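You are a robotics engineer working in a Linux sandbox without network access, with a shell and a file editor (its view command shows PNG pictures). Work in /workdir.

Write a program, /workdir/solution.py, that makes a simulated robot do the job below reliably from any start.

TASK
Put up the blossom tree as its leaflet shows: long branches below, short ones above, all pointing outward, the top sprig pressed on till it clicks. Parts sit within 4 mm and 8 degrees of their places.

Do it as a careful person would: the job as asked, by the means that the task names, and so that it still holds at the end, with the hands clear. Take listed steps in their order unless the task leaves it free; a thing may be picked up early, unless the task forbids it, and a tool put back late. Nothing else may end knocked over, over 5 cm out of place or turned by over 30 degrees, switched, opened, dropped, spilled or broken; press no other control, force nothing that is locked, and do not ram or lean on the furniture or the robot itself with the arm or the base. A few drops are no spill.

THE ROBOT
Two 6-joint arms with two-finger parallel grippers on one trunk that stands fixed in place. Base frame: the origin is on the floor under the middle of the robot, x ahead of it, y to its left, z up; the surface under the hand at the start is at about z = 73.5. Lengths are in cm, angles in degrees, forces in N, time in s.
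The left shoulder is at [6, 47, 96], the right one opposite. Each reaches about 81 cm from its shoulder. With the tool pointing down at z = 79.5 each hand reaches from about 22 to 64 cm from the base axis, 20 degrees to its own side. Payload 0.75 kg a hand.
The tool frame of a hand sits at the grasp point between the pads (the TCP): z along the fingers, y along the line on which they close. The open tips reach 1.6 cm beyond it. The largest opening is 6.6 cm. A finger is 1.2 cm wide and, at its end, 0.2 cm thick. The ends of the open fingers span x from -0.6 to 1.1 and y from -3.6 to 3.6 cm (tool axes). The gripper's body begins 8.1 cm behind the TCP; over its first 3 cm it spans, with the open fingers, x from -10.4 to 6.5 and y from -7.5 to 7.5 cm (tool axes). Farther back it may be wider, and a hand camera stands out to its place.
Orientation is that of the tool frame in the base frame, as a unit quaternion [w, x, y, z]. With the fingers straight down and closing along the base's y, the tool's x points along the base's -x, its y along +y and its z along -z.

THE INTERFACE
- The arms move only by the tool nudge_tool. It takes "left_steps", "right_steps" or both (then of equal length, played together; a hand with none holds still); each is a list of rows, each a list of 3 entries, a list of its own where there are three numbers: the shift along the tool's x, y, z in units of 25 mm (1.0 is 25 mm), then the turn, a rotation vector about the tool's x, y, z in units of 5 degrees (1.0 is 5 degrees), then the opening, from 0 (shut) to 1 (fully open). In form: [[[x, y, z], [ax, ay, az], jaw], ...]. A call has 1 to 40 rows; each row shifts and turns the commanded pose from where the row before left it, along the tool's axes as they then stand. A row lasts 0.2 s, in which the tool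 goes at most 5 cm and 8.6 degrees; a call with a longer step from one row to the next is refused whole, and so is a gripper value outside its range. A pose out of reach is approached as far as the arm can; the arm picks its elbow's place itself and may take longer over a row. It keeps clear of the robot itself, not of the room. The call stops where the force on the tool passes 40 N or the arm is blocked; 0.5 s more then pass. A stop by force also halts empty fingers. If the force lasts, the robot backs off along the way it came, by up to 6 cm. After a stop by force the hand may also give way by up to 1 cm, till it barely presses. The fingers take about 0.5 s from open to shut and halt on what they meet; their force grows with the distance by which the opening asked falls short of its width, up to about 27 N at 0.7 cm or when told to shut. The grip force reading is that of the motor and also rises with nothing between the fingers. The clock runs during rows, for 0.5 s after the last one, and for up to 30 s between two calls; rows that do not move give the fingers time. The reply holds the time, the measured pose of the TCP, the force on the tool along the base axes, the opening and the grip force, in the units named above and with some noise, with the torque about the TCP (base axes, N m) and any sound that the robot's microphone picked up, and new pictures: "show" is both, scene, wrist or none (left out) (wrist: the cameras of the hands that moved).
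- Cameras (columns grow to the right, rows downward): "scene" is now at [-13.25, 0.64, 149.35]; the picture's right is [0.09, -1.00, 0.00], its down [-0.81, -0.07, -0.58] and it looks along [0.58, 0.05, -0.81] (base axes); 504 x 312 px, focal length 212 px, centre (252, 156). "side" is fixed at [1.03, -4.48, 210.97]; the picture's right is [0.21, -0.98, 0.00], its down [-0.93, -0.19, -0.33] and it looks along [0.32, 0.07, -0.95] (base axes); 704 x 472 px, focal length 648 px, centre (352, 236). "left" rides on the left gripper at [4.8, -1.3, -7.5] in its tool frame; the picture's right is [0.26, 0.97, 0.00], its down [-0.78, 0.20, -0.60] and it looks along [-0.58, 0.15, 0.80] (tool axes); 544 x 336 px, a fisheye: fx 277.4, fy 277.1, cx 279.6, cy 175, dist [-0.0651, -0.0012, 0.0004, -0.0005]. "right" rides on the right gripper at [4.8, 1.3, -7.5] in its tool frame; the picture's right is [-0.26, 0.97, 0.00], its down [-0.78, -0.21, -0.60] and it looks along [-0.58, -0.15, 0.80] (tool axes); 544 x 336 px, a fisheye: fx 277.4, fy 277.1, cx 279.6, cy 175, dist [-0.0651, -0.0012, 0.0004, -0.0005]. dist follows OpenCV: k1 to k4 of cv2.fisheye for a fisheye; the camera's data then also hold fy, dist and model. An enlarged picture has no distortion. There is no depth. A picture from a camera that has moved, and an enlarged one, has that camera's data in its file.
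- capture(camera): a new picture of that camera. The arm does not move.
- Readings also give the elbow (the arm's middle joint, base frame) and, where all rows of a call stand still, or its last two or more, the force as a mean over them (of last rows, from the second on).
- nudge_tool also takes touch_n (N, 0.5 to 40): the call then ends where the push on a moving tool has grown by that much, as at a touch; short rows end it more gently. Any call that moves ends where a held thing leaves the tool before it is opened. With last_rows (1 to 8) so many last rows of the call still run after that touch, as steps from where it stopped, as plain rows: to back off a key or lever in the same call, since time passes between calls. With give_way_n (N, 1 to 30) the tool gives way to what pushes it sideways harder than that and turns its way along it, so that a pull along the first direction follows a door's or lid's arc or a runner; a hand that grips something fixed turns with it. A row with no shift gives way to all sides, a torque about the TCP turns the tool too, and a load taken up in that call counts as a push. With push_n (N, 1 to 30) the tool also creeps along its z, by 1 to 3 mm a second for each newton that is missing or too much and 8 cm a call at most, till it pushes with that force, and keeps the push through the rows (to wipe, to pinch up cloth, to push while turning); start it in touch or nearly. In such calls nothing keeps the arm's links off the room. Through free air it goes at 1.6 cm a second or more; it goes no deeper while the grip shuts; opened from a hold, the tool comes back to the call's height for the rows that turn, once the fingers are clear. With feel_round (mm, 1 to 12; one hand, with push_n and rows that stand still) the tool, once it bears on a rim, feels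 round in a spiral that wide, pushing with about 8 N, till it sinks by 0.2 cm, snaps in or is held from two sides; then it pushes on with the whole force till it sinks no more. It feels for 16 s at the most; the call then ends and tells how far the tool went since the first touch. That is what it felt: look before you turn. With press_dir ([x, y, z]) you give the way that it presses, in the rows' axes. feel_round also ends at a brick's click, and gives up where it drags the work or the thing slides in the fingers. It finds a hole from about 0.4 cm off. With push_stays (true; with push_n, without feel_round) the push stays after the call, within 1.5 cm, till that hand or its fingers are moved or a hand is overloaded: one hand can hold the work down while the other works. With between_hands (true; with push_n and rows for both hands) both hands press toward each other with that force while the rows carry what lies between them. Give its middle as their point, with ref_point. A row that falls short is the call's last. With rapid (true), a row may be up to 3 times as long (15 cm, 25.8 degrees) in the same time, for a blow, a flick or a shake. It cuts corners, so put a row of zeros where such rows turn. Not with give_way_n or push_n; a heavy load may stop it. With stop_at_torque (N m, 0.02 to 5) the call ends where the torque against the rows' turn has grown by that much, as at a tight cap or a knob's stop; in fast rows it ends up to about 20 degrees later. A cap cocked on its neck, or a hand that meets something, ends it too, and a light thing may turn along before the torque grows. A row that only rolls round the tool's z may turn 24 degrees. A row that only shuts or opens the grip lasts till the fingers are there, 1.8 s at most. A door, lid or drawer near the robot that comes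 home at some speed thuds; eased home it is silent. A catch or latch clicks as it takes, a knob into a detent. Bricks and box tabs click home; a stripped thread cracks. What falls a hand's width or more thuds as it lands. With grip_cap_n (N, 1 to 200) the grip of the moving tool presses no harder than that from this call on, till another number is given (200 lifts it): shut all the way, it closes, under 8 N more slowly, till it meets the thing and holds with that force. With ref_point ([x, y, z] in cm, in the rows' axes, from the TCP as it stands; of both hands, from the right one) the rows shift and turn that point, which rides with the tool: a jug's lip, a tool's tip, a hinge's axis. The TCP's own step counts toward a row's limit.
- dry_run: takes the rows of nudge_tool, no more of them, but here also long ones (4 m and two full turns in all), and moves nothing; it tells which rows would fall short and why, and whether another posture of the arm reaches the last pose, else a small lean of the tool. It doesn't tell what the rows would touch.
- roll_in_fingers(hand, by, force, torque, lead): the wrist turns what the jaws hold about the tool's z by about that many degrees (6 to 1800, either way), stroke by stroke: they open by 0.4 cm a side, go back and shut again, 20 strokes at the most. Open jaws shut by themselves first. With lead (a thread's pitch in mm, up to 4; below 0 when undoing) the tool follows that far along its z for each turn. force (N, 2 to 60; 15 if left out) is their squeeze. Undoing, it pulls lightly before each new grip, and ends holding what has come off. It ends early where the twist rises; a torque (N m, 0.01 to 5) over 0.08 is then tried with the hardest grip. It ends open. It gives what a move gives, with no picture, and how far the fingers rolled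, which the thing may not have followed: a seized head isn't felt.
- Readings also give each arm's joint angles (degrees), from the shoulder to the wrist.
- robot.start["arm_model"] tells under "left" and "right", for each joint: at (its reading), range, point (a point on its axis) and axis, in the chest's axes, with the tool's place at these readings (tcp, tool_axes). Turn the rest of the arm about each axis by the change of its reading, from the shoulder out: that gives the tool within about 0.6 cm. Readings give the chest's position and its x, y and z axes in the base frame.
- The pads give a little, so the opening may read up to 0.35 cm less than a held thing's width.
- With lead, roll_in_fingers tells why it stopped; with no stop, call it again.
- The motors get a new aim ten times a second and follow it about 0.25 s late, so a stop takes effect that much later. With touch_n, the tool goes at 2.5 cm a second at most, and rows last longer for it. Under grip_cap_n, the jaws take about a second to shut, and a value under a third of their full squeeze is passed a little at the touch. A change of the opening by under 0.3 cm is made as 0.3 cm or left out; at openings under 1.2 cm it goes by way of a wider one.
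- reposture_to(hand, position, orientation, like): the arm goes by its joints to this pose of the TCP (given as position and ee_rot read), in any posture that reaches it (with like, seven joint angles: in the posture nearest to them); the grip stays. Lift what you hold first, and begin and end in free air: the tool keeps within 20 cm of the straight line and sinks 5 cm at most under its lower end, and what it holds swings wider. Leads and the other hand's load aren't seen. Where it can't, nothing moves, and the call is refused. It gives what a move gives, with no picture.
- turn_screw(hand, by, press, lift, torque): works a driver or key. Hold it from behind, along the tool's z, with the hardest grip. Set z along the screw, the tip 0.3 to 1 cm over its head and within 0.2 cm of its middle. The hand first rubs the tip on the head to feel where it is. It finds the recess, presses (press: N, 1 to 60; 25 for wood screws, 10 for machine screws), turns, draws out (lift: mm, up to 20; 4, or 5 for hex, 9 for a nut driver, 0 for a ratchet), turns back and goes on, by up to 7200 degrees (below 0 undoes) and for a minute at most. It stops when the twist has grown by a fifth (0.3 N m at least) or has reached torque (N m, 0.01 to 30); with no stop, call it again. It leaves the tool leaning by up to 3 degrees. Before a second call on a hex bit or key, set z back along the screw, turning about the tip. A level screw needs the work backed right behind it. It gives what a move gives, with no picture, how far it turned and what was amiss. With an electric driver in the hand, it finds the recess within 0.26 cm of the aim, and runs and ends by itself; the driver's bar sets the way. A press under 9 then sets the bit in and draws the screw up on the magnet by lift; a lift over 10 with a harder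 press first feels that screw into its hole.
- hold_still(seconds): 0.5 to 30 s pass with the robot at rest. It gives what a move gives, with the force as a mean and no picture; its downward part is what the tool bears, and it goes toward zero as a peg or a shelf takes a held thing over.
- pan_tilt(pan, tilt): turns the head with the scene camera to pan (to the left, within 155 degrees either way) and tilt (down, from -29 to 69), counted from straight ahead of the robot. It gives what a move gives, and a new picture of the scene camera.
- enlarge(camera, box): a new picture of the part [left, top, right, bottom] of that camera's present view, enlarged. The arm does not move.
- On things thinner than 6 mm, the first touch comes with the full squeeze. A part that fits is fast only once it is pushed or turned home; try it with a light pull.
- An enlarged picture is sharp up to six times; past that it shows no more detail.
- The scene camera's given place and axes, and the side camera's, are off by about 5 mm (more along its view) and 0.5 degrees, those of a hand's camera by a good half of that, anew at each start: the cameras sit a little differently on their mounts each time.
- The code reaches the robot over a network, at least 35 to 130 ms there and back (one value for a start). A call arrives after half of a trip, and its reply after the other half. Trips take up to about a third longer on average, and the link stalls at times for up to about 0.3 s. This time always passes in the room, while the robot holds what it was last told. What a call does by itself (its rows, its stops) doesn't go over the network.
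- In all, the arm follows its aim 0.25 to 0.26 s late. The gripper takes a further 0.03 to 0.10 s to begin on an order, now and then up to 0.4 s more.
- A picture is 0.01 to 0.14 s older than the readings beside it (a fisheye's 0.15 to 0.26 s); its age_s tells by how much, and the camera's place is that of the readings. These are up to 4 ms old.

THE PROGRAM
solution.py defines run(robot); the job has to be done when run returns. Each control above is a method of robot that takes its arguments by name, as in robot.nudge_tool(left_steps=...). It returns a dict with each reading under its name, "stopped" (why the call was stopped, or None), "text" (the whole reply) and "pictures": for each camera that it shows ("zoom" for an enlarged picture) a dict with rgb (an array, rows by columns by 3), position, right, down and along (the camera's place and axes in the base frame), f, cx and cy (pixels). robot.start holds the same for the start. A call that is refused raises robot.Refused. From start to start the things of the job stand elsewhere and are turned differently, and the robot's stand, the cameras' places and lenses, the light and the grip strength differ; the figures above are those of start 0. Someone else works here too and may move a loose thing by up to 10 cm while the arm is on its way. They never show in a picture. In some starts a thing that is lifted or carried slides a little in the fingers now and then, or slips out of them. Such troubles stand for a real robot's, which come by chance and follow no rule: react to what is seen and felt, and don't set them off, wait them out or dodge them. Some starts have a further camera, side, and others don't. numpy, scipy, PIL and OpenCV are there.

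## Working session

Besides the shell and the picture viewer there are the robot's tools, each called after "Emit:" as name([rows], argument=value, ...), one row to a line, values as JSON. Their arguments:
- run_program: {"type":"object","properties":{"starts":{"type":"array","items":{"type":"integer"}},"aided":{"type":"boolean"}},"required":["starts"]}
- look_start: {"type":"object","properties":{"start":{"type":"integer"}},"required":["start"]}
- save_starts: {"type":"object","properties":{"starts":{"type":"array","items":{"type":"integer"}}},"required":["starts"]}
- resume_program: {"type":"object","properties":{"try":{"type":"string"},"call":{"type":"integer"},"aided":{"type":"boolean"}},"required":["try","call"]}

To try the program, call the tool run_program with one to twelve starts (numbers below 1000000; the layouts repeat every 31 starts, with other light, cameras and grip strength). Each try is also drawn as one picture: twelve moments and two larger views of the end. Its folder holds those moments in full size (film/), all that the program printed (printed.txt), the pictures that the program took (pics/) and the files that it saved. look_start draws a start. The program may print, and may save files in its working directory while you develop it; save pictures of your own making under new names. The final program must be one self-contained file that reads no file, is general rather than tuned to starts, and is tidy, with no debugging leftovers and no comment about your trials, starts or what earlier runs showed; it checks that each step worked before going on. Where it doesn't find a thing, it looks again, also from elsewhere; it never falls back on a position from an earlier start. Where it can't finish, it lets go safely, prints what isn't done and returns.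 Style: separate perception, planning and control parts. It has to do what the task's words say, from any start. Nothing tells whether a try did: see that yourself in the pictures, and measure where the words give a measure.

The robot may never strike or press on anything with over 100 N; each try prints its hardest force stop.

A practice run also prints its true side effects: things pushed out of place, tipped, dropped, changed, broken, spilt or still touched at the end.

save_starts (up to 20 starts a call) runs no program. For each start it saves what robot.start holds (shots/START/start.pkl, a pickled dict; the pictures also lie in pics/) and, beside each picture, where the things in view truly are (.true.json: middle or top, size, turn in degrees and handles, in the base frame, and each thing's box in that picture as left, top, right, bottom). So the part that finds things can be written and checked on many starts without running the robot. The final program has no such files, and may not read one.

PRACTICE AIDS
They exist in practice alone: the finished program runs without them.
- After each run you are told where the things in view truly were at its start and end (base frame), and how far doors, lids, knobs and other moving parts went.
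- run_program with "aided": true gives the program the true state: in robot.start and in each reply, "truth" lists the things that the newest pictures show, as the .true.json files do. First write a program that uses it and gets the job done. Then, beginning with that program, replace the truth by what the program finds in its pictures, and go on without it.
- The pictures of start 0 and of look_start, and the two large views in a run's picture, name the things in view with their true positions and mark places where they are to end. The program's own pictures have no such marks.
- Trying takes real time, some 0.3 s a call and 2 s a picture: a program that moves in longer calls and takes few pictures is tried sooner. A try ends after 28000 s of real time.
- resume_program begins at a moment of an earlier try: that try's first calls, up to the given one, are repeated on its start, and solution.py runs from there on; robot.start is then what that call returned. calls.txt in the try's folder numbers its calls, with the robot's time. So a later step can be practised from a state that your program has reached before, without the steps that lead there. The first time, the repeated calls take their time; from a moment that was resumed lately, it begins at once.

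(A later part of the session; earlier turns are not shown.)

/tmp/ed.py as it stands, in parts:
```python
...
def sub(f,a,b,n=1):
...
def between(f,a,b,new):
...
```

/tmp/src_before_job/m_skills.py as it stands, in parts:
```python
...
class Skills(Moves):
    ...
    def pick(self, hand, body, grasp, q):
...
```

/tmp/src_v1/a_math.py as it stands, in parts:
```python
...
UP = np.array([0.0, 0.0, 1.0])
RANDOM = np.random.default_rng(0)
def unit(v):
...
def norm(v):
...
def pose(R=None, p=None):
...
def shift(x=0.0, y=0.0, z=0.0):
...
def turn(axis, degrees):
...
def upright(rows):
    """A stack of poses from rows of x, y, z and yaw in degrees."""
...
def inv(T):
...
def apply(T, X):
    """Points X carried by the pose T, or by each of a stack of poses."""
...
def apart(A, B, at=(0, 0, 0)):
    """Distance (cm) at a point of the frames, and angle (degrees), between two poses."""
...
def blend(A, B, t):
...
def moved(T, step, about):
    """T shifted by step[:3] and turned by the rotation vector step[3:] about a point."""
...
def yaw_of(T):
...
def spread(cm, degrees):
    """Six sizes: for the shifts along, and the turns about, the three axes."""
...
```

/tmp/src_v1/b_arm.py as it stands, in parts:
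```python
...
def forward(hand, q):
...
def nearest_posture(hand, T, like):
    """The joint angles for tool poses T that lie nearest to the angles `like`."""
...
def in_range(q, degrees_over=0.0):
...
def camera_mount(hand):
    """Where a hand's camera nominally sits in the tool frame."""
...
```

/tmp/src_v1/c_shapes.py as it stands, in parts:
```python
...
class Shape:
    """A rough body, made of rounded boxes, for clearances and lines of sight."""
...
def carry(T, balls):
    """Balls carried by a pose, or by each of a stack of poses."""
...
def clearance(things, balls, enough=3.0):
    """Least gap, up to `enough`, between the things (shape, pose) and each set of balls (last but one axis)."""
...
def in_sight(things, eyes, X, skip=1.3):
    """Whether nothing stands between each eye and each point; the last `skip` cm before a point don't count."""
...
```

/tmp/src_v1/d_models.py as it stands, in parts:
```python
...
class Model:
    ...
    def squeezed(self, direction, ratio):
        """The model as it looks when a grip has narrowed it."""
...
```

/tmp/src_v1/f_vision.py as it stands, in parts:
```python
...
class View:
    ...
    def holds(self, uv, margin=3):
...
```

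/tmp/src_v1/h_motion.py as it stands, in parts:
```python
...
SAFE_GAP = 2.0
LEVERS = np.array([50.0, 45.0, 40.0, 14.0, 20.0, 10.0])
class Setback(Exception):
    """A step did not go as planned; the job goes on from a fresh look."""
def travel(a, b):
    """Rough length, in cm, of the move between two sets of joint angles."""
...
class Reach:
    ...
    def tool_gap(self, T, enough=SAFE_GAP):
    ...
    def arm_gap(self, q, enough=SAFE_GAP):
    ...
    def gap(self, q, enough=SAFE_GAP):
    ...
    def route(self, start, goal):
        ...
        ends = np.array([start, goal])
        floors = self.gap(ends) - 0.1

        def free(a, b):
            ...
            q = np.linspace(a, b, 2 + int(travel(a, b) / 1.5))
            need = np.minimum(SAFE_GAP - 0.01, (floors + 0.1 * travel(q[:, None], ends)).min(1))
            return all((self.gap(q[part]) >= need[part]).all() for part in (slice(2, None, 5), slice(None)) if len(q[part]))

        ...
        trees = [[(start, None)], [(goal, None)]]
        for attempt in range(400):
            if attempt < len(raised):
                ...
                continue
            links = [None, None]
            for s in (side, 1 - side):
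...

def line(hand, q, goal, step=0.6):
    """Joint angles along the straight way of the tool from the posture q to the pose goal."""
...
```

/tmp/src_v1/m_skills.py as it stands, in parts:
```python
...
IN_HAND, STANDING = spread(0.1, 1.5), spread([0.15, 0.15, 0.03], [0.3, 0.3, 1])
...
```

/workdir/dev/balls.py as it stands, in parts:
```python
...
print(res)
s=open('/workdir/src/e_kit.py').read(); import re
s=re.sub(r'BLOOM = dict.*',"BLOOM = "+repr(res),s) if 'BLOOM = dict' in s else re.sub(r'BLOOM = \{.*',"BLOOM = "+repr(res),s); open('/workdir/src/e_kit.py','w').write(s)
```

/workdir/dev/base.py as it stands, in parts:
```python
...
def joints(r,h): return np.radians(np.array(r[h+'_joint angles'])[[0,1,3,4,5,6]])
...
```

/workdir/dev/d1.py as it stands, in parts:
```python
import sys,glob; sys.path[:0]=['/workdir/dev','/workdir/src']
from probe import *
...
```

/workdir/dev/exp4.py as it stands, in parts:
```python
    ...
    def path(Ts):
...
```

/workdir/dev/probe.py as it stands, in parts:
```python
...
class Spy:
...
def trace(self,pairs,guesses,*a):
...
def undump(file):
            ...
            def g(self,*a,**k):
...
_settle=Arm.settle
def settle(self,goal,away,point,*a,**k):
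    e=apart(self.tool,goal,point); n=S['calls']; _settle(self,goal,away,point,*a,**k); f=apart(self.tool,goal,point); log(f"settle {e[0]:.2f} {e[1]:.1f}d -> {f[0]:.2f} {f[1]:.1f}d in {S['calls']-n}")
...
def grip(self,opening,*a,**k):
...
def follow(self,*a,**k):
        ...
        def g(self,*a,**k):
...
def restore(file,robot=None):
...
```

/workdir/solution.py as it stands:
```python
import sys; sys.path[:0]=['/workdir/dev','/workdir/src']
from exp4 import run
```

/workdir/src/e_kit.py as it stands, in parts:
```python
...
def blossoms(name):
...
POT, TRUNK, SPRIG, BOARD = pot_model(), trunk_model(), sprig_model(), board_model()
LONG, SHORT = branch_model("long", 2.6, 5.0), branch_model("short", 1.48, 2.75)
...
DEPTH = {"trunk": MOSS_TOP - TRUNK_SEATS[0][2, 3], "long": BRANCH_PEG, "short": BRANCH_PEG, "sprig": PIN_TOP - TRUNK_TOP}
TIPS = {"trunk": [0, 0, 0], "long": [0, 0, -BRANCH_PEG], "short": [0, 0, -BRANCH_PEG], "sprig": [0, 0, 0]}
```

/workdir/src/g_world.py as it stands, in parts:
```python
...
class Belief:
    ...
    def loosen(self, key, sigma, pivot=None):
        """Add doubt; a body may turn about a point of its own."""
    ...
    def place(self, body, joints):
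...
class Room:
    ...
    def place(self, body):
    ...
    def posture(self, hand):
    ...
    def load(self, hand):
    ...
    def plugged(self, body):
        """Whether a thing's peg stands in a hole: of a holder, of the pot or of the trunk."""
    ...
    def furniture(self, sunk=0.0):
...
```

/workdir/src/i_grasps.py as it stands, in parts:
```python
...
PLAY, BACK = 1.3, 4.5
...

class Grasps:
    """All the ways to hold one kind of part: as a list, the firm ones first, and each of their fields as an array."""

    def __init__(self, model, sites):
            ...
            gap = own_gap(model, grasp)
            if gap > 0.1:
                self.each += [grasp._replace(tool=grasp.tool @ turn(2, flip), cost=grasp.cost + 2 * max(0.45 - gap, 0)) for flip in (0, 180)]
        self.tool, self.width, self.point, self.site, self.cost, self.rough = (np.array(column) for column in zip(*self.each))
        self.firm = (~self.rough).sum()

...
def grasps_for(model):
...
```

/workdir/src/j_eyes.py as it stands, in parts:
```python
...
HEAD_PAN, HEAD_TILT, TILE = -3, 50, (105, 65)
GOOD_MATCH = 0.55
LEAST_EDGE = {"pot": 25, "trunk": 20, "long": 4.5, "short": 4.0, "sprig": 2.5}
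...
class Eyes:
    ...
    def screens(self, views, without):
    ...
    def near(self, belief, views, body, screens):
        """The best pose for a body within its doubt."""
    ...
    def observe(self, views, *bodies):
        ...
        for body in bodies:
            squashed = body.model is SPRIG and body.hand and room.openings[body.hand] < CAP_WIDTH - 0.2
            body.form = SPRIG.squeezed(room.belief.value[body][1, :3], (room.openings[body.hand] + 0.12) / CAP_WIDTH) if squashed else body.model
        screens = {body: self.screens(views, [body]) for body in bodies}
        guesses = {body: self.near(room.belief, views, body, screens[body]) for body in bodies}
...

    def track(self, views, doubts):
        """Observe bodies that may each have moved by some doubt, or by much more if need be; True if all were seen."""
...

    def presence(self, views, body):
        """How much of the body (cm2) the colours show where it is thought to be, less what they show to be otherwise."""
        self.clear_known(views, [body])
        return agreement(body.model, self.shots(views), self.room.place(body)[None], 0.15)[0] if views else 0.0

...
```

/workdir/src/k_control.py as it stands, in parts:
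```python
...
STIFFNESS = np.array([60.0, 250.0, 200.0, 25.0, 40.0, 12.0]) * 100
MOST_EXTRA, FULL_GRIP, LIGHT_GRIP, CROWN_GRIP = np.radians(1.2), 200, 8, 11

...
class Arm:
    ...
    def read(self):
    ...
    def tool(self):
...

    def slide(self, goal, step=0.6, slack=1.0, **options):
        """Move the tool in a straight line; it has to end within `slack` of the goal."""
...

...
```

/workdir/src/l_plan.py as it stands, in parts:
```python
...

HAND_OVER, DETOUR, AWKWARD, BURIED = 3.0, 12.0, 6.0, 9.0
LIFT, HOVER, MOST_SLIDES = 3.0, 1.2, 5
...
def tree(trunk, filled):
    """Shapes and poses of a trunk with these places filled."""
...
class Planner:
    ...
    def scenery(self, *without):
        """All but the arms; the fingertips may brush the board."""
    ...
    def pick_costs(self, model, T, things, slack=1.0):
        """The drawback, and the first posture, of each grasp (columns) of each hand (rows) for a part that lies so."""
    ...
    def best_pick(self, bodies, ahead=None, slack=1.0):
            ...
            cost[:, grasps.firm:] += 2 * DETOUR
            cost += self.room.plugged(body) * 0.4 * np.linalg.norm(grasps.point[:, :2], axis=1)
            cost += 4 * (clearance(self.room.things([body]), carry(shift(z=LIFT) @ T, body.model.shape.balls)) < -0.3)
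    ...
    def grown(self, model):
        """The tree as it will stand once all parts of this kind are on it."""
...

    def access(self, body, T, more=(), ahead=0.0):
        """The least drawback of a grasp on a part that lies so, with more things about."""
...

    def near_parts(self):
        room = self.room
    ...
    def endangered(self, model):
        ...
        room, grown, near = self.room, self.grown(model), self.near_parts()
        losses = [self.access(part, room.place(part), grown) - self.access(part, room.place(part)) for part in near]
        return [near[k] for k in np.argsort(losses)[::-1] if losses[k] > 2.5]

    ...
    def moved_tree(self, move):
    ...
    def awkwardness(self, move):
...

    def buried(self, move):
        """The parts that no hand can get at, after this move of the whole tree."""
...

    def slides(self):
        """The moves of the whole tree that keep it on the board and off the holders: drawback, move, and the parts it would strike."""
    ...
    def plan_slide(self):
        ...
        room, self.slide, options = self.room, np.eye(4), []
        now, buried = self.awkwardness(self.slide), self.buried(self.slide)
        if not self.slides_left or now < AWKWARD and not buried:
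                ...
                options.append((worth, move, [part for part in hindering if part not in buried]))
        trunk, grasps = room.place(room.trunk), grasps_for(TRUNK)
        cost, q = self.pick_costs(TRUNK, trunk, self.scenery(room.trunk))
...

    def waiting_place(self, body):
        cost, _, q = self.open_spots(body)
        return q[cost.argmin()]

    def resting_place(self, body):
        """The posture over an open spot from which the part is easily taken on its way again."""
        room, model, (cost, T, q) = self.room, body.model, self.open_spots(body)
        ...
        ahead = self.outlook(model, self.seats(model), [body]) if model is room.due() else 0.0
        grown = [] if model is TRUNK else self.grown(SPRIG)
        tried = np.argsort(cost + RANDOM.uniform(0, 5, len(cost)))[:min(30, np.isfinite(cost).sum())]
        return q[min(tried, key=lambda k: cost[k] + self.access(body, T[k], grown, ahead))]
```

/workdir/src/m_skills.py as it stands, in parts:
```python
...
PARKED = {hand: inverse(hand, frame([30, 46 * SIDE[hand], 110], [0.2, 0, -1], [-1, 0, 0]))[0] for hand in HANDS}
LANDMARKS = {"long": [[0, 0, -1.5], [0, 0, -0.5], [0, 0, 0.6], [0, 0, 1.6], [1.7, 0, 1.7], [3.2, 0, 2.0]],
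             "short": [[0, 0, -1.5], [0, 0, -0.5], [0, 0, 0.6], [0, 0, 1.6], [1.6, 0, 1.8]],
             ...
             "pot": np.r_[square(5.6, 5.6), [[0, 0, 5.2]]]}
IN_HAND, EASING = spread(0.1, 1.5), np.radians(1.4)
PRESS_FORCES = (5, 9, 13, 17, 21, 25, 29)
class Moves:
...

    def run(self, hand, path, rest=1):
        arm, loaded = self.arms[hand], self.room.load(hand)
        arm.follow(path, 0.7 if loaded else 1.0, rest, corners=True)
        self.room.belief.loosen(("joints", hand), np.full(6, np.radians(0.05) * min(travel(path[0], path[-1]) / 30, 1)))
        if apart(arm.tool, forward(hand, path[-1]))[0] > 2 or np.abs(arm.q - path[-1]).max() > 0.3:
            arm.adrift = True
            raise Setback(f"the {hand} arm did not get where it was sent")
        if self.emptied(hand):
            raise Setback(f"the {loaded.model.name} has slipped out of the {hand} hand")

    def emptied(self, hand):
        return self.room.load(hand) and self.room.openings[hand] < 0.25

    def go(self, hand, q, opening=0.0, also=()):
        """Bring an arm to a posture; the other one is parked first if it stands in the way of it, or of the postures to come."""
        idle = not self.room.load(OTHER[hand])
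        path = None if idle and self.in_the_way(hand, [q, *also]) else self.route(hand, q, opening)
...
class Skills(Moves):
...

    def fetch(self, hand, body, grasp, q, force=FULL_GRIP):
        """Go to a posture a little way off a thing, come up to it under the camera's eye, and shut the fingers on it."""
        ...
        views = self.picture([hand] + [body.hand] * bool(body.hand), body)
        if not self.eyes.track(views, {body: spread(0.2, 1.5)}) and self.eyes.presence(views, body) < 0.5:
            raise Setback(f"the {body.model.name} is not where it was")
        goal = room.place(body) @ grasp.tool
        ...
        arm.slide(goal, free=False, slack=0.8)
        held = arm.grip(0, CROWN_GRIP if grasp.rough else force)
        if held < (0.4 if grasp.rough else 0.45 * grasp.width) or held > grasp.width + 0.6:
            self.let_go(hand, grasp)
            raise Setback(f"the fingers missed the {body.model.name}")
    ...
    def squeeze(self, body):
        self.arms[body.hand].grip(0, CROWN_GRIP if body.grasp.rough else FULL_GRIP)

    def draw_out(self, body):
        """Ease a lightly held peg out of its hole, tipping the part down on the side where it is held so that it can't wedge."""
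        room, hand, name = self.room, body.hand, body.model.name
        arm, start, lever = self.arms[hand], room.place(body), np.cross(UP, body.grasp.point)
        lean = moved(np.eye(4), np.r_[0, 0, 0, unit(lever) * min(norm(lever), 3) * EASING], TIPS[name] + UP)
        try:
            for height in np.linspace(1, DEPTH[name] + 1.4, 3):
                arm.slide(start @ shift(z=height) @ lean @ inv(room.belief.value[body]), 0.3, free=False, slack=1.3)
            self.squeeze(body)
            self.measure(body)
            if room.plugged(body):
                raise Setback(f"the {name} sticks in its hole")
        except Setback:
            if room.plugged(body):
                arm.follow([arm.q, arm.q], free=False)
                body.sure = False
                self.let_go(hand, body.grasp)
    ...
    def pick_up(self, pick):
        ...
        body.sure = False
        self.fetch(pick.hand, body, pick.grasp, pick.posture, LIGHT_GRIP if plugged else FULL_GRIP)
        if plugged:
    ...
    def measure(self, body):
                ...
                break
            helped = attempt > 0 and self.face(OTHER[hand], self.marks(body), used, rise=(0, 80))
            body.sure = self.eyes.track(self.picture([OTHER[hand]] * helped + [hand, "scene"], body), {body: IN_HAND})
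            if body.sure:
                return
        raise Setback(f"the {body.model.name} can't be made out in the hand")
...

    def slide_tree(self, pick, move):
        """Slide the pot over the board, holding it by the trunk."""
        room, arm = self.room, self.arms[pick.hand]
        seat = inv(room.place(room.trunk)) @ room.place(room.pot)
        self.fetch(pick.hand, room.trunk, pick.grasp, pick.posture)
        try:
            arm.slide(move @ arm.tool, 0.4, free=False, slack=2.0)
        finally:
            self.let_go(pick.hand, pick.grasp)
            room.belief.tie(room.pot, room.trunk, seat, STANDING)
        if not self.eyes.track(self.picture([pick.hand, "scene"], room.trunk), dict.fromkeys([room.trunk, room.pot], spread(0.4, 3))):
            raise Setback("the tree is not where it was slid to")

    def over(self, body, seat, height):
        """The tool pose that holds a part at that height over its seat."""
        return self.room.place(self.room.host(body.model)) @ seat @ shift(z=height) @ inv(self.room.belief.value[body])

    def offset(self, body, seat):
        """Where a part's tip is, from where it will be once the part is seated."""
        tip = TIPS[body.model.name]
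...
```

```bash
cd /workdir; cat > dev/d4.py <<'E'
from probe import *
import probe; probe.log=lambda *a:0
def why(J,hand,q):
    re=J.reach(hand); R=J.room; T=forward(hand,q)
    print(' q',np.degrees(q).round(),'tcp',T[:3,3],'gap %.2f'%re.gap(q),'tool %.2f arm %.2f'%(re.tool_gap(T),re.arm_gap(q)),'bounds',re.bounds and round(float(re.bounds(T)),2),'range',in_range(q))
    print('   ',[(k,round(float(clearance([t],carry(T,re.balls))),1)) for k,t in enumerate(re.things) if clearance([t],carry(T,re.balls))<2.5],len(re.things))
if __name__=='__main__':
  for f,hand,goal,other in (('021_start19/ck/611','right',[51,31,80,-111,-25,-59],'park'),('021_start13/ck/440','right',[58,44,108,-1,-60,-94],[37,36,80,34,67,65]),('018_start10/ck/733','right','park',None)):
    J=restore(f'/workdir/runs/{f}.pkl'); R=J.room; print(f)
    if other: R.joints[OTHER[hand]]=PARKED[OTHER[hand]] if other=='park' else np.radians(other)
    goal=PARKED[hand] if goal=='park' else np.radians(goal)
    why(J,hand,R.posture(hand)); why(J,hand,goal)
    for _ in range(3):
        t=time.time(); p=J.reach(hand).route(R.posture(hand),goal); print('  route',p and len(p),round(time.time()-t,1))
E
dev/py dev/d4.py; dev/py dev/mont.py /tmp/m.png 1 330 runs/021_start19/ov/0604_sprig.jpg runs/021_start19/ov/0627_sprig.jpg runs/021_start19/ov/0633_sprig.jpg
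```

```text
021_start19/ck/611
 q [  27.   42.   82. -149.  -53. -107.] tcp [ 48.14 -16.41  79.36] gap 0.80 tool 0.80 arm 2.00 bounds 19.6 range True
    [(0, 1.4), (4, 1.0), (5, 0.8), (7, 1.9), (11, 1.8)] 16
 q [  51.   31.   80. -111.  -25.  -59.] tcp [40.39  7.99 98.58] gap 2.00 tool 2.00 arm 2.00 bounds 9.64 range True
    [] 16
  route None 1.5
  route None 1.5
  route None 1.3
021_start13/ck/440
 q [ 14.  49.  78. -92. -87. -22.] tcp [ 50.48 -14.92  92.5 ] gap 2.00 tool 2.00 arm 2.00 bounds None range True
    [(4, 2.4), (5, 2.5)] 17
 q [ 58.  44. 108.  -1. -60. -94.] tcp [37.1   3.34 86.25] gap -0.14 tool -0.14 arm 2.00 bounds None range True
    [(2, -0.1), (12, 1.9)] 17
  route 5 0.4
  route 6 0.2
  route 5 0.5
018_start10/ck/733
 q [59. 47. 68. 15. 52.  2.] tcp [31.94  4.69 80.68] gap 2.00 tool 2.00 arm 2.00 bounds None range True
    [(4, 2.2), (12, 2.4)] 17
 q [  3. -29. 111.  -1.  87.   3.] tcp [ 30. -46. 110.] gap 2.00 tool 2.00 arm 2.00 bounds None range True
    [] 17
  route 4 0.2
  route 4 0.2
  route 3 0.2
```

View /tmp/m.png

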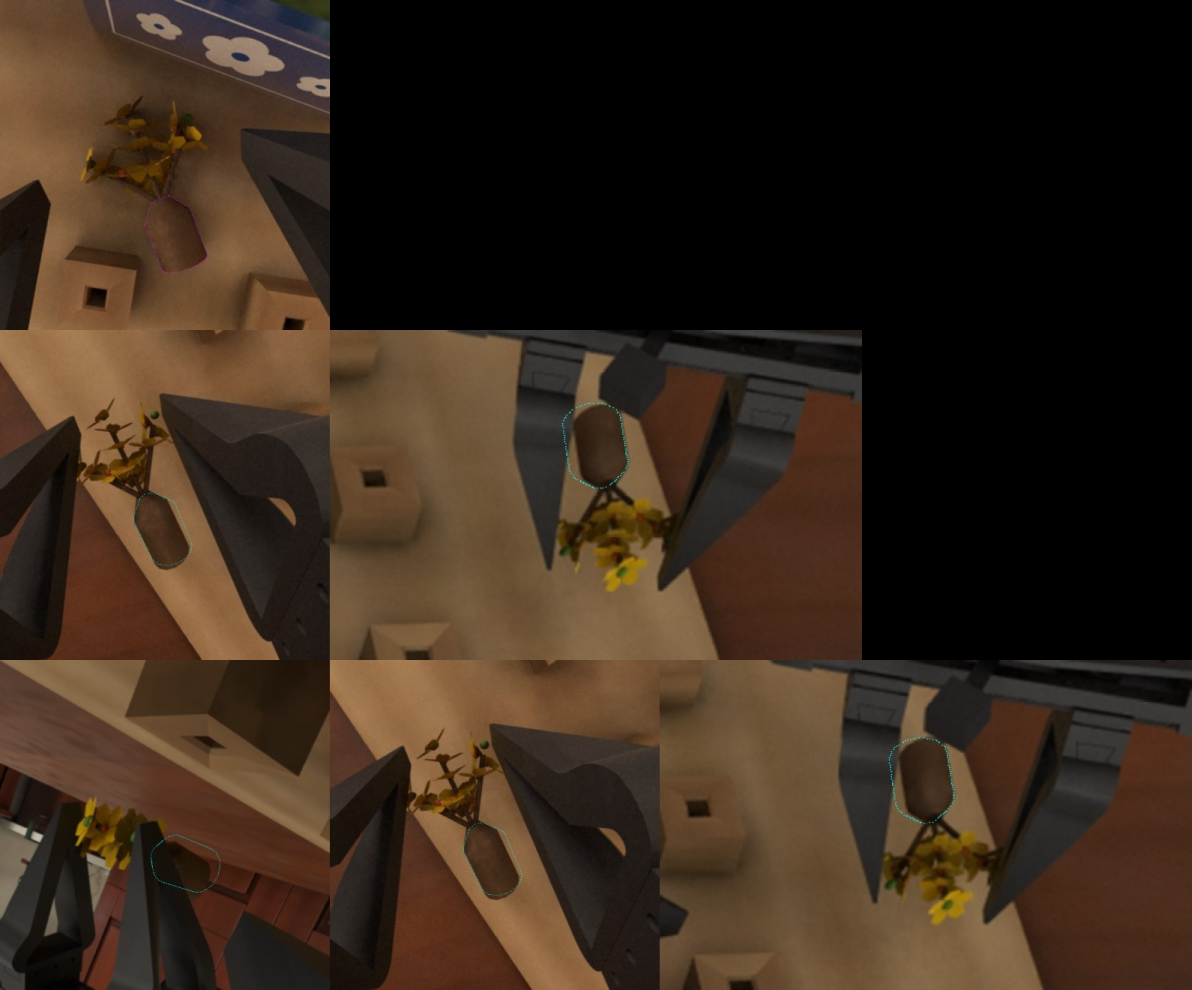

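```bash
cd /workdir; cat > dev/d5.py <<'E'
from probe import *
import probe,glob; probe.log=lambda *a:0
for f in ('0611','0627','0633','0647'):
    E,views,(b,*_)=undump(f'/workdir/runs/021_start19/dump/{f}_lost.pkl'); R=E.room; txt=''
    for r in (.7,.75,.8,.85,.9,1):
        b.form=SPRIG.squeezed(R.belief.value[b][1,:3],r); sc=E.screens(views,[b]); T=E.near(R.belief,views,b,sc)
        _,L=R.belief.trace([(v,b,h) for v,h in zip(views,sc)],{b:T}); txt+=f' {r}: {L[:,0].sum():.1f}/{L[:,1].sum():.1f}'
    print(f,txt)
E
dev/py dev/d5.py; grep -E "pick_up|slide_tree|lay_down|parts sp|endang|insert" runs/021_start19/log.txt | cut -c1-130 | head -32; echo; sed -n '/^\[696 /,$p' runs/021_start1/log.txt | grep -E "SETBACK|pick_up|slide_tree|lay_down|parts s|endang|insert|hand_over" | cut -c1-130
```

```text
0611  0.7: 7.5/10.7 0.75: 8.3/10.7 0.8: 10.7/10.8 0.85: 10.5/10.8 0.9: 6.9/11.1 1: 6.2/11.7
0627  0.7: 15.9/19.3 0.75: 16.8/19.6 0.8: 19.8/20.2 0.85: 18.7/19.8 0.9: 11.3/20.2 1: 10.8/19.8
0633  0.7: 17.3/23.8 0.75: 19.4/24.4 0.8: 22.9/24.8 0.85: 20.7/25.0 0.9: 17.1/26.0 1: 12.3/26.6
0647  0.7: 15.6/20.6 0.75: 17.0/21.2 0.8: 18.7/21.4 0.85: 18.2/21.5 0.9: 14.4/21.8 1: 9.0/22.3
[46 94s]  parts sp[ 48 -18]/92 sure 3 of 7
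[110 220s]  parts sp[ 48 -18]/92 sure 3 of 7
[130 264s] pick_up trunk left site4 cost 4.4
[136 281s]  slide pick_up [-0.35 -0.47  0.17] 0.9d F [5.4, -7.6, -5.8]
[151 306s] insert trunk  [ 28  35  89 -11 -19   9]
[175 339s] slide_tree trunk right site5 cost 4.4 
[182 360s]  slide slide_tree [ 0.07 -1.86 -0.55] 2.3d F [10.3, 1.2, -4.0]
[199 378s] slide_tree trunk right site5 cost 4.8 
[205 405s]  slide slide_tree [ 0.05 -1.71 -0.89] 2.5d F [-2.6, -3.7, 3.3]
[217 416s] pick_up long left site3 cost 2.7
[225 444s] insert long  [ 45  56  45 -13  23 -87]
[249 474s] pick_up long left site2 cost 2.9
[257 500s] insert long  [41 57 45 53 48  1]
[281 530s] slide_tree trunk right site5 cost 4.6 
[287 557s]  slide slide_tree [ 0.29 -2.64 -1.18] 2.7d F [6.2, -4.1, -2.5]
[300 576s] pick_up long left site0 cost 9.2
[323 622s] pick_up long left site0 cost 10.4
[338 652s] pick_up long left site2 cost 12.0
[376 719s] insert long  [ 62  58  43 -52  37 -19]
[401 760s] slide_tree trunk right site0 cost 7.5 
[408 788s]  slide slide_tree [ 0.35 -1.61 -0.38] 1.5d F [11.6, 3.3, -1.6]
[412 791s] pick_up long left site3 cost 12.8
[463 887s] insert long  [  31   38   66   15   55 -106]
[486 919s] pick_up short right site2 cost 3.2
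[495 938s] insert short  [28 36 67 41 49  9]
[521 977s] pick_up short right site1 cost 4.7
[543 1016s] insert short  [ 56  48  50 -18  31 -46]
[569 1056s] pick_up short right site2 cost 5.7
[577 1069s] insert short  [  60   39   90   65  -57 -121]
[601 1104s] pick_up sprig right site-1R cost 33.7
[625 1177s]  parts sp[ 44 -31]/88? sure 0 of 1
[645 1203s]  parts sp[ 63 -28]/80? sure 0 of 1

[696 1166s] pick_up short right site2 cost 9.3
[705 1178s] hand_over short site1 [ 56  54  85 -13 -48  13] [ 41  33  65  12  82 107]
[718 1204s] hand_over short site0 [ 41  17 116 -81 -19 -11] [ 60  45 112   4 -75 127]
[719 1209s]   SETBACK the right arm did not get where it was sent
[733 1223s]  parts sh[63 21]/68? sure 1 of 2
[741 1223s]  SETBACK the short can't be made out in the hand
[750 1234s]  parts sh[48 20]/45? sure 1 of 2
[752 1234s] lay_down short
[762 1254s]  parts sh[59 21]/87 sure 2 of 2
[762 1254s] slide_tree trunk right site0 cost 19.2 
[772 1277s]  SETBACK the tree is not where it was slid to
[784 1288s] pick_up short left site1 cost 5.7
[792 1299s] hand_over short site0 [ 42  41  58  35  39 -63] [32 19 84 41 42  0]
[804 1316s] insert short  [ 37  43  46  12  82 -40]
[829 1348s] pick_up sprig right site0 cost 1.8
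[837 1371s] insert sprig  [ 57  49  40 -44  84 -95]
```

```bash
cd /workdir; sed -n '/^\[712 /,/^\[752 /p' runs/021_start1/log.txt | grep -E "obs|SETB|measure" | cut -c1-130; dev/py dev/mont.py /tmp/m.png 1 330 runs/021_start1/ov/0735_short.jpg runs/021_start1/ov/0741_short.jpg; cat > /tmp/b.py <<'E'
from probe import *
import glob
for run in ('021_start19','021_start13','021_start1','021_start4'):
    fs=sorted(glob.glob(f'/workdir/runs/{run}/ck/*.pkl'),key=lambda f:int(os.path.basename(f)[:-4]))
    for f in (fs[2],fs[-1]):
        R=restore(f).room; print(run,R.place(R.board)[:2,3],round(yaw_of(R.place(R.board)),1))
E
dev/py /tmp/b.py
```

```text
[718 1204s]  obs r:sh 15/17 l:sh 4/5 s:sh 10/12 -> short 0.04cm 1.0d 
[719 1209s]   SETBACK the right arm did not get where it was sent
[733 1223s]  obs s:po 64/93 -> pot 0.07cm 0.1d 
[733 1223s]  obs s:tr 68/102 -> trunk 0.03cm 0.3d 
[733 1223s] measure short
[735 1223s]  obs l:sh 3/4 s:sh 1/1 -> short LOST
[735 1223s]  obs l:sh 3/4 s:sh 1/1 -> short LOST
[737 1223s]  obs l:sh 3/4 s:sh 1/1 -> short LOST
[737 1223s]  obs l:sh 3/4 s:sh 0/0 -> short LOST
[739 1223s]  obs l:sh 3/4 s:sh 1/1 -> short LOST
[739 1223s]  obs l:sh 3/4 s:sh 0/0 -> short LOST
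[741 1223s]  obs l:sh 3/4 s:sh 0/0 -> short LOST
[741 1223s]  obs l:sh 3/4 s:sh 0/0 -> short LOST
[741 1223s]  SETBACK the short can't be made out in the hand
[750 1234s]  obs s:po 64/91 -> pot 0.04cm 0.1d 
[750 1234s]  obs s:tr 70/103 -> trunk 0.06cm 0.1d 
[750 1234s] measure short
[752 1234s]  obs l:sh 3/5 s:sh 15/17 -> short 0.38cm 1.0d 
021_start19 [63.13 -7.06] 2.1
021_start19 [62.93 -6.98] 2.1
021_start13 [60.55 -1.35] 1.9
021_start13 [60.51 -1.32] 2.0
021_start1 [60.8  -1.84] -1.7
021_start1 [60.47 -1.46] -1.2
021_start4 [67.37 -7.71] 1.0
021_start4 [67.06 -7.3 ] 1.7
```

View /tmp/m.png

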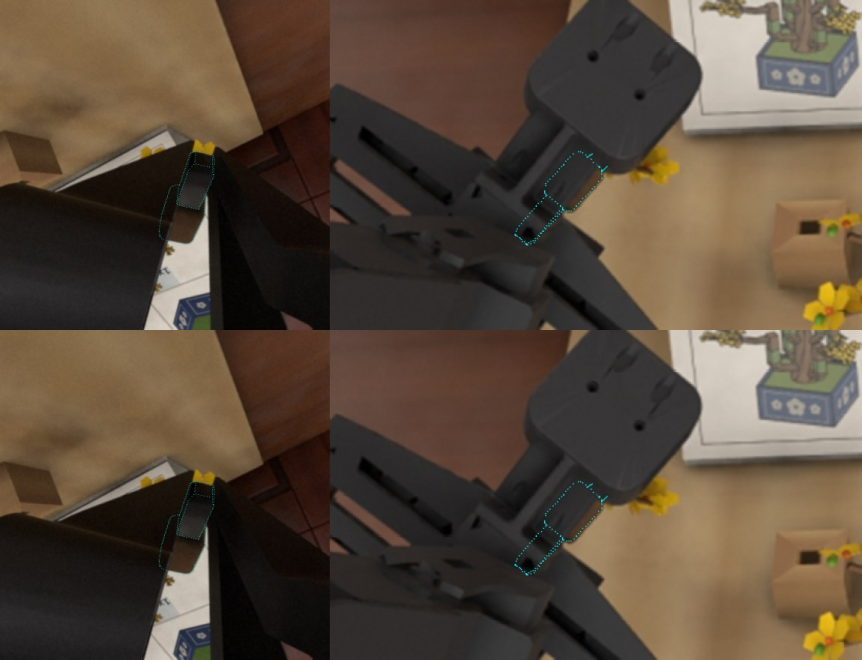

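```bash
cd /workdir; cp -r src /tmp/src_v2; cat > /tmp/e.py <<'E'
import sys; sys.path.insert(0,'/workdir/dev')
from ed import *
# ---- eyes
f='/workdir/src/j_eyes.py'
sub(f,'''            squashed = body.model is SPRIG and body.hand and room.openings[body.hand] < CAP_WIDTH - 0.2
            body.form = SPRIG.squeezed(room.belief.value[body][1, :3], (room.openings[body.hand] + 0.12) / CAP_WIDTH) if squashed else body.model
''','''            body.form = body.model
            if body.model is SPRIG and body.hand:
                body.form = SPRIG.squeezed(room.belief.value[body][1, :3], min((room.openings[body.hand] + 0.12) / CAP_WIDTH, LEAST_SQUASH))
''')
sub(f,'GOOD_MATCH = 0.55','GOOD_MATCH, LEAST_SQUASH = 0.55, 0.81')
sub(f,'def presence(self, views, body):','def presence(self, views, body, paint=None):')
sub(f,'self.room.place(body)[None], 0.15)[0] if views','self.room.place(body)[None], 0.15, paint)[0] if views')
# ---- motion
f='/workdir/src/h_motion.py'
sub(f,'''        floors = self.gap(ends) - 0.1
''','''        floors, widening = self.gap(ends) - 0.1, 0.1
''')
sub(f,'(floors + 0.1 * travel(q[:, None], ends)).min(1))','(floors + widening * travel(q[:, None], ends)).min(1))')
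between(f,'        for attempt in range(400):','            links = [None, None]','''        for attempt in range(1500):
            side = attempt % 2
            if attempt < len(raised):
                target = raised[attempt]
            elif attempt < 300:
                centre = raised[RANDOM.integers(len(raised))] if attempt % 3 else np.mean(raised[-2:], 0)
                target = centre + RANDOM.normal(size=6) * RANDOM.choice([3, 8, 16]) / LEVERS
            else:
                side, widening = int(len(trees[1]) < len(trees[0])) if attempt % 4 else RANDOM.integers(2), 0.02
                centre = trees[side][RANDOM.integers(len(trees[side]) // 2, len(trees[side]))][0]
                tried = centre + RANDOM.normal(size=(12, 6)) * RANDOM.choice([1, 2, 4, 8]) / LEVERS
                target = tried[(self.gap(tried, 4.0) - 9 * ~in_range(tried)).argmax()]
            if not in_range(target) or self.gap(target) < min(SAFE_GAP - 0.01, floors[side] + 5 * widening):
                continue
''')
between(f,'def line(hand, q, goal, step=0.6):',None,'''def along(hand, q, poses):
    """Joint angles that lead the tool from the posture q through the poses."""
    path = [q]
    for T in poses:
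        path.append(nearest_posture(hand, T, path[-1]))
    return np.array(path)


def line(hand, q, goal, step=0.6):
    """Joint angles along the straight way of the tool from the posture q to the pose goal."""
    T = forward(hand, q)
    far, angle = apart(T, goal)
    return along(hand, q, [blend(T, goal, t) for t in np.linspace(0, 1, 2 + int(max(far / step, angle / 3)))[1:]])
''')
E
cat dev/ed.py
```

```text
import re
def sub(f,a,b,n=1):
    s=open(f).read(); assert s.count(a)>=1,(f,a); assert n==0 or s.count(a)==n,(f,a,s.count(a)); open(f,'w').write(s.replace(a,b))
def between(f,a,b,new):
    s=open(f).read(); i=s.index(a); j=s.index(b,i) if b else len(s); open(f,'w').write(s[:i]+new+s[j:])
```

```bash
cd /workdir; cat >> /tmp/e.py <<'E'
# ---- kit, grasps
f='/workdir/src/m_skills.py'; s=open(f).read(); i=s.index('LANDMARKS = '); j=s.index('IN_HAND, EASING'); marks=s[i:j]; open(f,'w').write(s[:i]+s[j:])
open('/workdir/src/e_kit.py','a').write(marks)
f='/workdir/src/i_grasps.py'
sub(f,'''class Grasps:
''','''def blindness(model, tool):
    """How much of a part its own blossoms hide from the camera of the hand that comes up to it."""
    eye = apply(tool @ shift(z=-BACK), camera_mount("left")[:3, 3] * [1, 0, 1])
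    return 1 - in_sight([(Shape(blossoms(model.name)), np.eye(4))], eye, np.array(LANDMARKS[model.name])).mean() if model is not TRUNK else 0


class Grasps:
''')
sub(f,'''            if gap > 0.1:
                self.each += [grasp._replace(tool=grasp.tool @ turn(2, flip), cost=grasp.cost + 2 * max(0.45 - gap, 0)) for flip in (0, 180)]
''','''            for tool in (grasp.tool, grasp.tool @ turn(2, 180)) if gap > 0.1 else ():
                self.each.append(grasp._replace(tool=tool, cost=grasp.cost + 2 * max(0.45 - gap, 0) + 2 * blindness(model, tool) ** 2))
''')
# ---- control
f='/workdir/src/k_control.py'
sub(f,'LIGHT_GRIP, CROWN_GRIP = np.radians(1.2), 200, 8, 11','LIGHT_GRIP = np.radians(1.2), 200, 12')
between(f,'    def slide(self, goal','    def settle(','''    def glide(self, path, goal, slack, **options):
        """Go through close joint waypoints that lead to a goal; the tool has to end within `slack` of it."""
        if apart(forward(self.hand, path[-1]), goal)[0] > 0.3 or not in_range(path[-1], 2) or np.abs(np.diff(path, axis=0)).max() > 0.3:
            raise Setback(f"the {self.hand} arm can't reach that far")
        self.follow(path, **options)
        if apart(self.tool, goal)[0] > slack:
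            raise Setback(f"the {self.hand} hand was held up on its way")

    def slide(self, goal, step=0.6, slack=1.0, **options):
        """Move the tool in a straight line."""
        self.glide(line(self.hand, self.q, goal, step), goal, slack, **options)

    def relax(self):
        """Stop pressing or pulling on what the hand holds."""
        self.follow([self.q, self.q], free=False)

''')
# ---- skills
f='/workdir/src/m_skills.py'
sub(f,'IN_HAND, EASING = spread(0.1, 1.5), np.radians(1.4)','IN_HAND, SLID = spread(0.1, 1.5), spread([0.6, 0.6, 0.05], [0.3, 0.3, 3])')
between(f,'    def run(self, hand, path','    def emptied','''    def run(self, hand, path, rest=1):
        """Follow a route; an arm that stalls on the way, as it may with a straight wrist, sets out anew."""
        arm, loaded, goal = self.arms[hand], self.room.load(hand), path[-1]
        for _ in range(3):
            arm.follow(path, 0.7 if loaded else 1.0, rest, corners=True)
            self.room.belief.loosen(("joints", hand), np.full(6, np.radians(0.05) * min(travel(path[0], goal) / 30, 1)))
            if self.emptied(hand):
                raise Setback(f"the {loaded.model.name} has slipped out of the {hand} hand")
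            if apart(arm.tool, forward(hand, goal))[0] < 2 and np.abs(arm.q - goal).max() < 0.3:
                return
            arm.adrift = True
            if abs(arm.q[4]) > 0.1 or not (path := self.route(hand, goal, arm.asked)):
                break
        raise Setback(f"the {hand} arm did not get where it was sent")

''')
sub(f,'''        if not self.eyes.track(views, {body: spread(0.2, 1.5)}) and self.eyes.presence(views, body) < 0.5:
''','''        if not self.eyes.track(views, {body: spread(0.2, 1.5)}) and max(self.eyes.presence(views, body, paint) for paint in (None, "bloom")) < 0.5:
''')
sub(f,'''        held = arm.grip(0, CROWN_GRIP if grasp.rough else force)
        if held < (0.4 if grasp.rough else 0.45 * grasp.width) or held > grasp.width + 0.6:
''','''        held = arm.grip(0, LIGHT_GRIP if grasp.rough or gently else FULL_GRIP)
        if not (0.4 < held if grasp.rough else 0.45 * grasp.width < held < grasp.width + (0.25 if gently else 0.6)):
''')
sub(f,'grasp, q, force=FULL_GRIP):','grasp, q, gently=False):')
sub(f,'pick.posture, LIGHT_GRIP if plugged else FULL_GRIP)','pick.posture, gently=plugged)')
sub(f,'grip(0, CROWN_GRIP if body.grasp.rough','grip(0, LIGHT_GRIP if body.grasp.rough')
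between(f,'    def draw_out(self','            self.squeeze(body)','''    def draw_out(self, body):
        """Ease a lightly held peg out of its hole; held off its axis it would wedge, so then it is rocked on the way."""
        room, hand, name = self.room, body.hand, body.model.name
        arm, start, axis = self.arms[hand], room.place(body), unit(np.cross(UP, body.grasp.point)) * (norm(body.grasp.point[:2]) > 0.5)
        sway = 0.25 * norm(axis) * unit((arm.tool[:3, 3] - SHOULDER[hand]) * [1, 1, 0])
        try:
            for heights in np.linspace(0, DEPTH[name] + 1.4, 121 if axis.any() else 11)[1:].reshape(5, -1):
                phases = 2 * np.pi * np.linspace(0, 1, len(heights) + 1)[1:]
                rocked = [moved(np.eye(4), np.r_[height * UP, axis * np.radians(2 + 3 * np.sin(2 * phase))], TIPS[name] + UP)
                          for height, phase in zip(heights, phases)]
                tools = [pose(p=sway * np.sin(3 * phase)) @ start @ T @ inv(room.belief.value[body]) for T, phase in zip(rocked, phases)]
                arm.glide(along(hand, arm.q, tools), tools[-1], 1.3, free=False)
''')
sub(f,'                arm.follow([arm.q, arm.q], free=False)\n','                arm.relax()\n')
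sub(f,'''rise=(0, 80))
            body.sure''','''rise=(0, 80))
            if attempt > 0 and not helped:
                self.go(hand, self.planner.waiting_place(body))
            body.sure''')
between(f,'    def slide_tree(self','    def over(self','''    def slide_tree(self, pick, move):
        """Slide the pot over the board, holding it by the trunk; the soft arm trails, and is led on by as much."""
        room, arm = self.room, self.arms[pick.hand]
        seat, height = inv(room.place(room.pot)) @ room.place(room.trunk), room.place(room.pot)[2, 3]
        self.fetch(pick.hand, room.trunk, pick.grasp, pick.posture)
        try:
            goal = move @ arm.tool
            arm.slide(goal, 0.4, free=False, slack=3.5)
            arm.slide(pose(p=(goal - arm.tool)[:3, 3] * [0.8, 0.8, 0]) @ goal, 0.4, free=False, slack=4.5)
        finally:
            arm.relax()
            self.let_go(pick.hand, pick.grasp)
            pot = room.place(room.trunk) @ inv(seat)
            room.belief.put(room.pot, upright([[*pot[:2, 3], height, yaw_of(pot)]])[0], SLID)
            room.belief.tie(room.trunk, room.pot, seat, STANDING)
        if not self.eyes.track(self.picture([pick.hand, "scene"], room.trunk), dict.fromkeys([room.trunk, room.pot], STANDING)):
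            raise Setback("the tree is not where it was slid to")

''')
# ---- planner
f='/workdir/src/l_plan.py'
sub(f,'HAND_OVER, DETOUR, AWKWARD, BURIED = 3.0, 12.0, 6.0, 9.0','HAND_OVER, DETOUR, NO_WAY, AWKWARD, BURIED = 3.0, 12.0, 36.0, 6.0, 9.0')
sub(f,'self.room.plugged(body) * 0.4 * np.linalg.norm','self.room.plugged(body) * 0.8 * np.linalg.norm')
between(f,'    def access(self','    def near_parts','''    def access(self, model, T, things, ahead=0.0):
        """The least drawback of a grasp on a part that lies so among these things."""
        costs, firm = self.pick_costs(model, T, things)[0], grasps_for(model).firm
        return min((costs[:, :firm] + ahead).min(), costs[:, firm:].min(initial=NO_WAY) + np.min(ahead) + DETOUR, NO_WAY)

''')
sub(f,'''        losses = [self.access(part, room.place(part), grown) - self.access(part, room.place(part)) for part in near]
''','''        losses = [np.ptp([self.access(part.model, room.place(part), self.scenery(part) + more) for more in ([], grown)]) for part in near]
''')
between(f,'    def buried(self','    def slides(self','''    def burdens(self, move):
        """How hard each part near the tree is to get at, after this move of the whole tree."""
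        things = self.moved_tree(move) + self.room.furniture(sunk=0.3)
        return np.array([self.access(part.model, self.room.place(part), things) for part in self.near_parts()])

''')
between(f,'        now, buried = self.awkwardness','        trunk, grasps = room.place(room.trunk), grasps_for(TRUNK)','''        now, burdens, near = self.awkwardness(self.slide), self.burdens(self.slide), self.near_parts()
        buried = burdens == NO_WAY
        if not self.slides_left or now < AWKWARD and not buried.any():
            return None
        for drawback, move, struck in self.slides():
            relief, after = now - self.awkwardness(move), self.burdens(move)
            hindering = struck + [part for part, loss in zip(near, after - burdens) if loss > 2.5 and part not in struck]
            gain = (relief if now >= AWKWARD else min(relief, 0)) + BURIED * (after[buried] < NO_WAY).sum() - drawback - 0.7 * len(hindering)
            if gain > 0 and not any(part in struck for part, lost in zip(near, buried) if lost):
                options.append((-gain, move, hindering))
''')
between(f,'    def waiting_place','    def resting_place','''    def waiting_place(self, body):
        """A posture over an open spot, if possible where the other hand's camera can come."""
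        cost, T, q = self.open_spots(body)
        return q[(cost + 0.1 * np.abs(T[:, 1, 3]) + RANDOM.uniform(0, 2, len(cost))).argmin()]

''')
sub(f,'''        grown = [] if model is TRUNK else self.grown(SPRIG)
''','''        things = self.scenery(body) + [(shape, self.slide @ T) for shape, T in self.grown(SPRIG) if model is not TRUNK]
''')
sub(f,'self.access(body, T[k], grown, ahead)','self.access(model, T[k], things, ahead)')
E
dev/py /tmp/e.py && grep -n "def unit" -A3 src/a_math.py; grep -n "CROWN_GRIP" src/*.py; dev/py dev/d4.py 2>&1 | grep -E "ck|route"; cat > /tmp/b.py <<'E'
from probe import *
E,views,(b,)=undump('/workdir/runs/021_start1/dump/0125_lost.pkl'); R=E.room
print(blindness(LONG,inv(R.place(b))@R.tool('left')@shift(z=BACK)))
for m in (LONG,SHORT,SPRIG):
    t=time.time(); g=grasps_for(m); print(m.name,g.firm,len(g.each),np.histogram([blindness(m,T) for T in g.tool[:g.firm]],[0,.2,.4,.6,.8,1.01])[0],round(time.time()-t,1))
E
dev/py /tmp/b.py
```

```text
12:def unit(v):
13-    v = np.asarray(v, float)
14-    return v / np.maximum(np.linalg.norm(v, axis=-1, keepdims=True), 1e-12)
15-
021_start19/ck/611
  route 5 1.3
  route 5 1.5
  route 5 1.1
021_start13/ck/440
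  route 5 0.4
  route 5 0.1
  route 4 0.2
018_start10/ck/733
  route 3 0.1
  route 3 0.2
  route 3 0.1
0.8333333333333334
long 678 1416 [675   0   0   0   3] 0.9
short 590 2050 [587   0   0   1   2] 1.0
sprig 906 1386 [834  20   0   4  48] 0.7
```

```bash
cd /workdir && ls && ls runs | tail -20 && wc -l src/*.py && cat dev/use.sh && cat dev/build.py
```

```text
dev
pics
runs
shots
solution.py
src
start0
012_start11
012_start18
012_start6
013_start18
014_start18
015_start18
016_start11
017_start6
018_start0
018_start10
018_start17
019_start17
020_start32
021_start1
021_start13
021_start19
021_start4
022_start4
023_start4
024_start4
   118 src/a_math.py
    68 src/b_arm.py
   120 src/c_shapes.py
   138 src/d_models.py
    85 src/e_kit.py
   253 src/f_vision.py
   279 src/g_world.py
   131 src/h_motion.py
   104 src/i_grasps.py
   304 src/j_eyes.py
   161 src/k_control.py
   305 src/l_plan.py
   341 src/m_skills.py
   208 src/n_job.py
  2615 total
#!/bin/bash
# solution.py := instrumented development version; optional checkpoint to resume from
cat > /workdir/solution.py <<EOT
import sys; sys.path[:0]=['/workdir/dev','/workdir/src']
import probe
def run(robot): probe.main(robot,'$1' or None)
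EOT
# concatenates src/*.py into the self-contained solution.py
import re,sys,glob,os
HEAD='''"""Puts up the blossom tree: the trunk into the pot, four long branches, three short ones, and the sprig till it clicks.

Perception fits models of the kit to the cameras' pictures, and keeps the things' poses and the arms' errors in one filter.
Planning chooses grasps, hand-overs, seats and free ways. Control drives the soft arms and checks every step by sight.
Lengths are in cm. A pose is a 4x4 matrix in the base frame unless said otherwise.
"""
'''
ORDER=[('a_math','Geometry'),('b_arm','The arms\' kinematics'),('c_shapes','Rough shapes'),('d_models','Perception: models of things'),('e_kit','Perception: the kit'),
       ('f_vision','Perception: fitting models to pictures'),('g_world','Perception: what is known of the room'),('j_eyes','Perception: finding and following the things'),
       ('h_motion','Planning: free ways'),('i_grasps','Planning: grasps'),('l_plan','Planning: what to do next, and how'),
       ('k_control','Control: the arms'),('m_skills','Control: moves and skills'),('n_job','The job')]
imports,parts=[],[]
for name,title in ORDER:
    body=[]
    for line in open(f'/workdir/src/{name}.py').read().splitlines():
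        if re.match(r'from [a-z]_\w+ import \*',line): continue
        if re.match(r'(from \S+ )?import ',line):
            if line not in imports: imports.append(line)
            continue
        body.append(line)
    parts.append(f"# {'-'*118}\n# {title}\n# {'-'*118}\n\n"+'\n'.join(body).strip('\n')+'\n')
third=lambda l: bool(re.search('numpy|cv2|scipy',l))
key=lambda l: l.split()[1]
text=HEAD+'\n'.join(sorted([l for l in imports if not third(l)],key=key))+'\n\n'+'\n'.join(sorted([l for l in imports if third(l)],key=key))+'\n\n\n'+'\n\n'.join(parts)
out=sys.argv[1] if len(sys.argv)>1 else '/workdir/solution.py'
open(out,'w').write(text); compile(text,out,'exec'); print(out,len(text.splitlines()),'lines')
```

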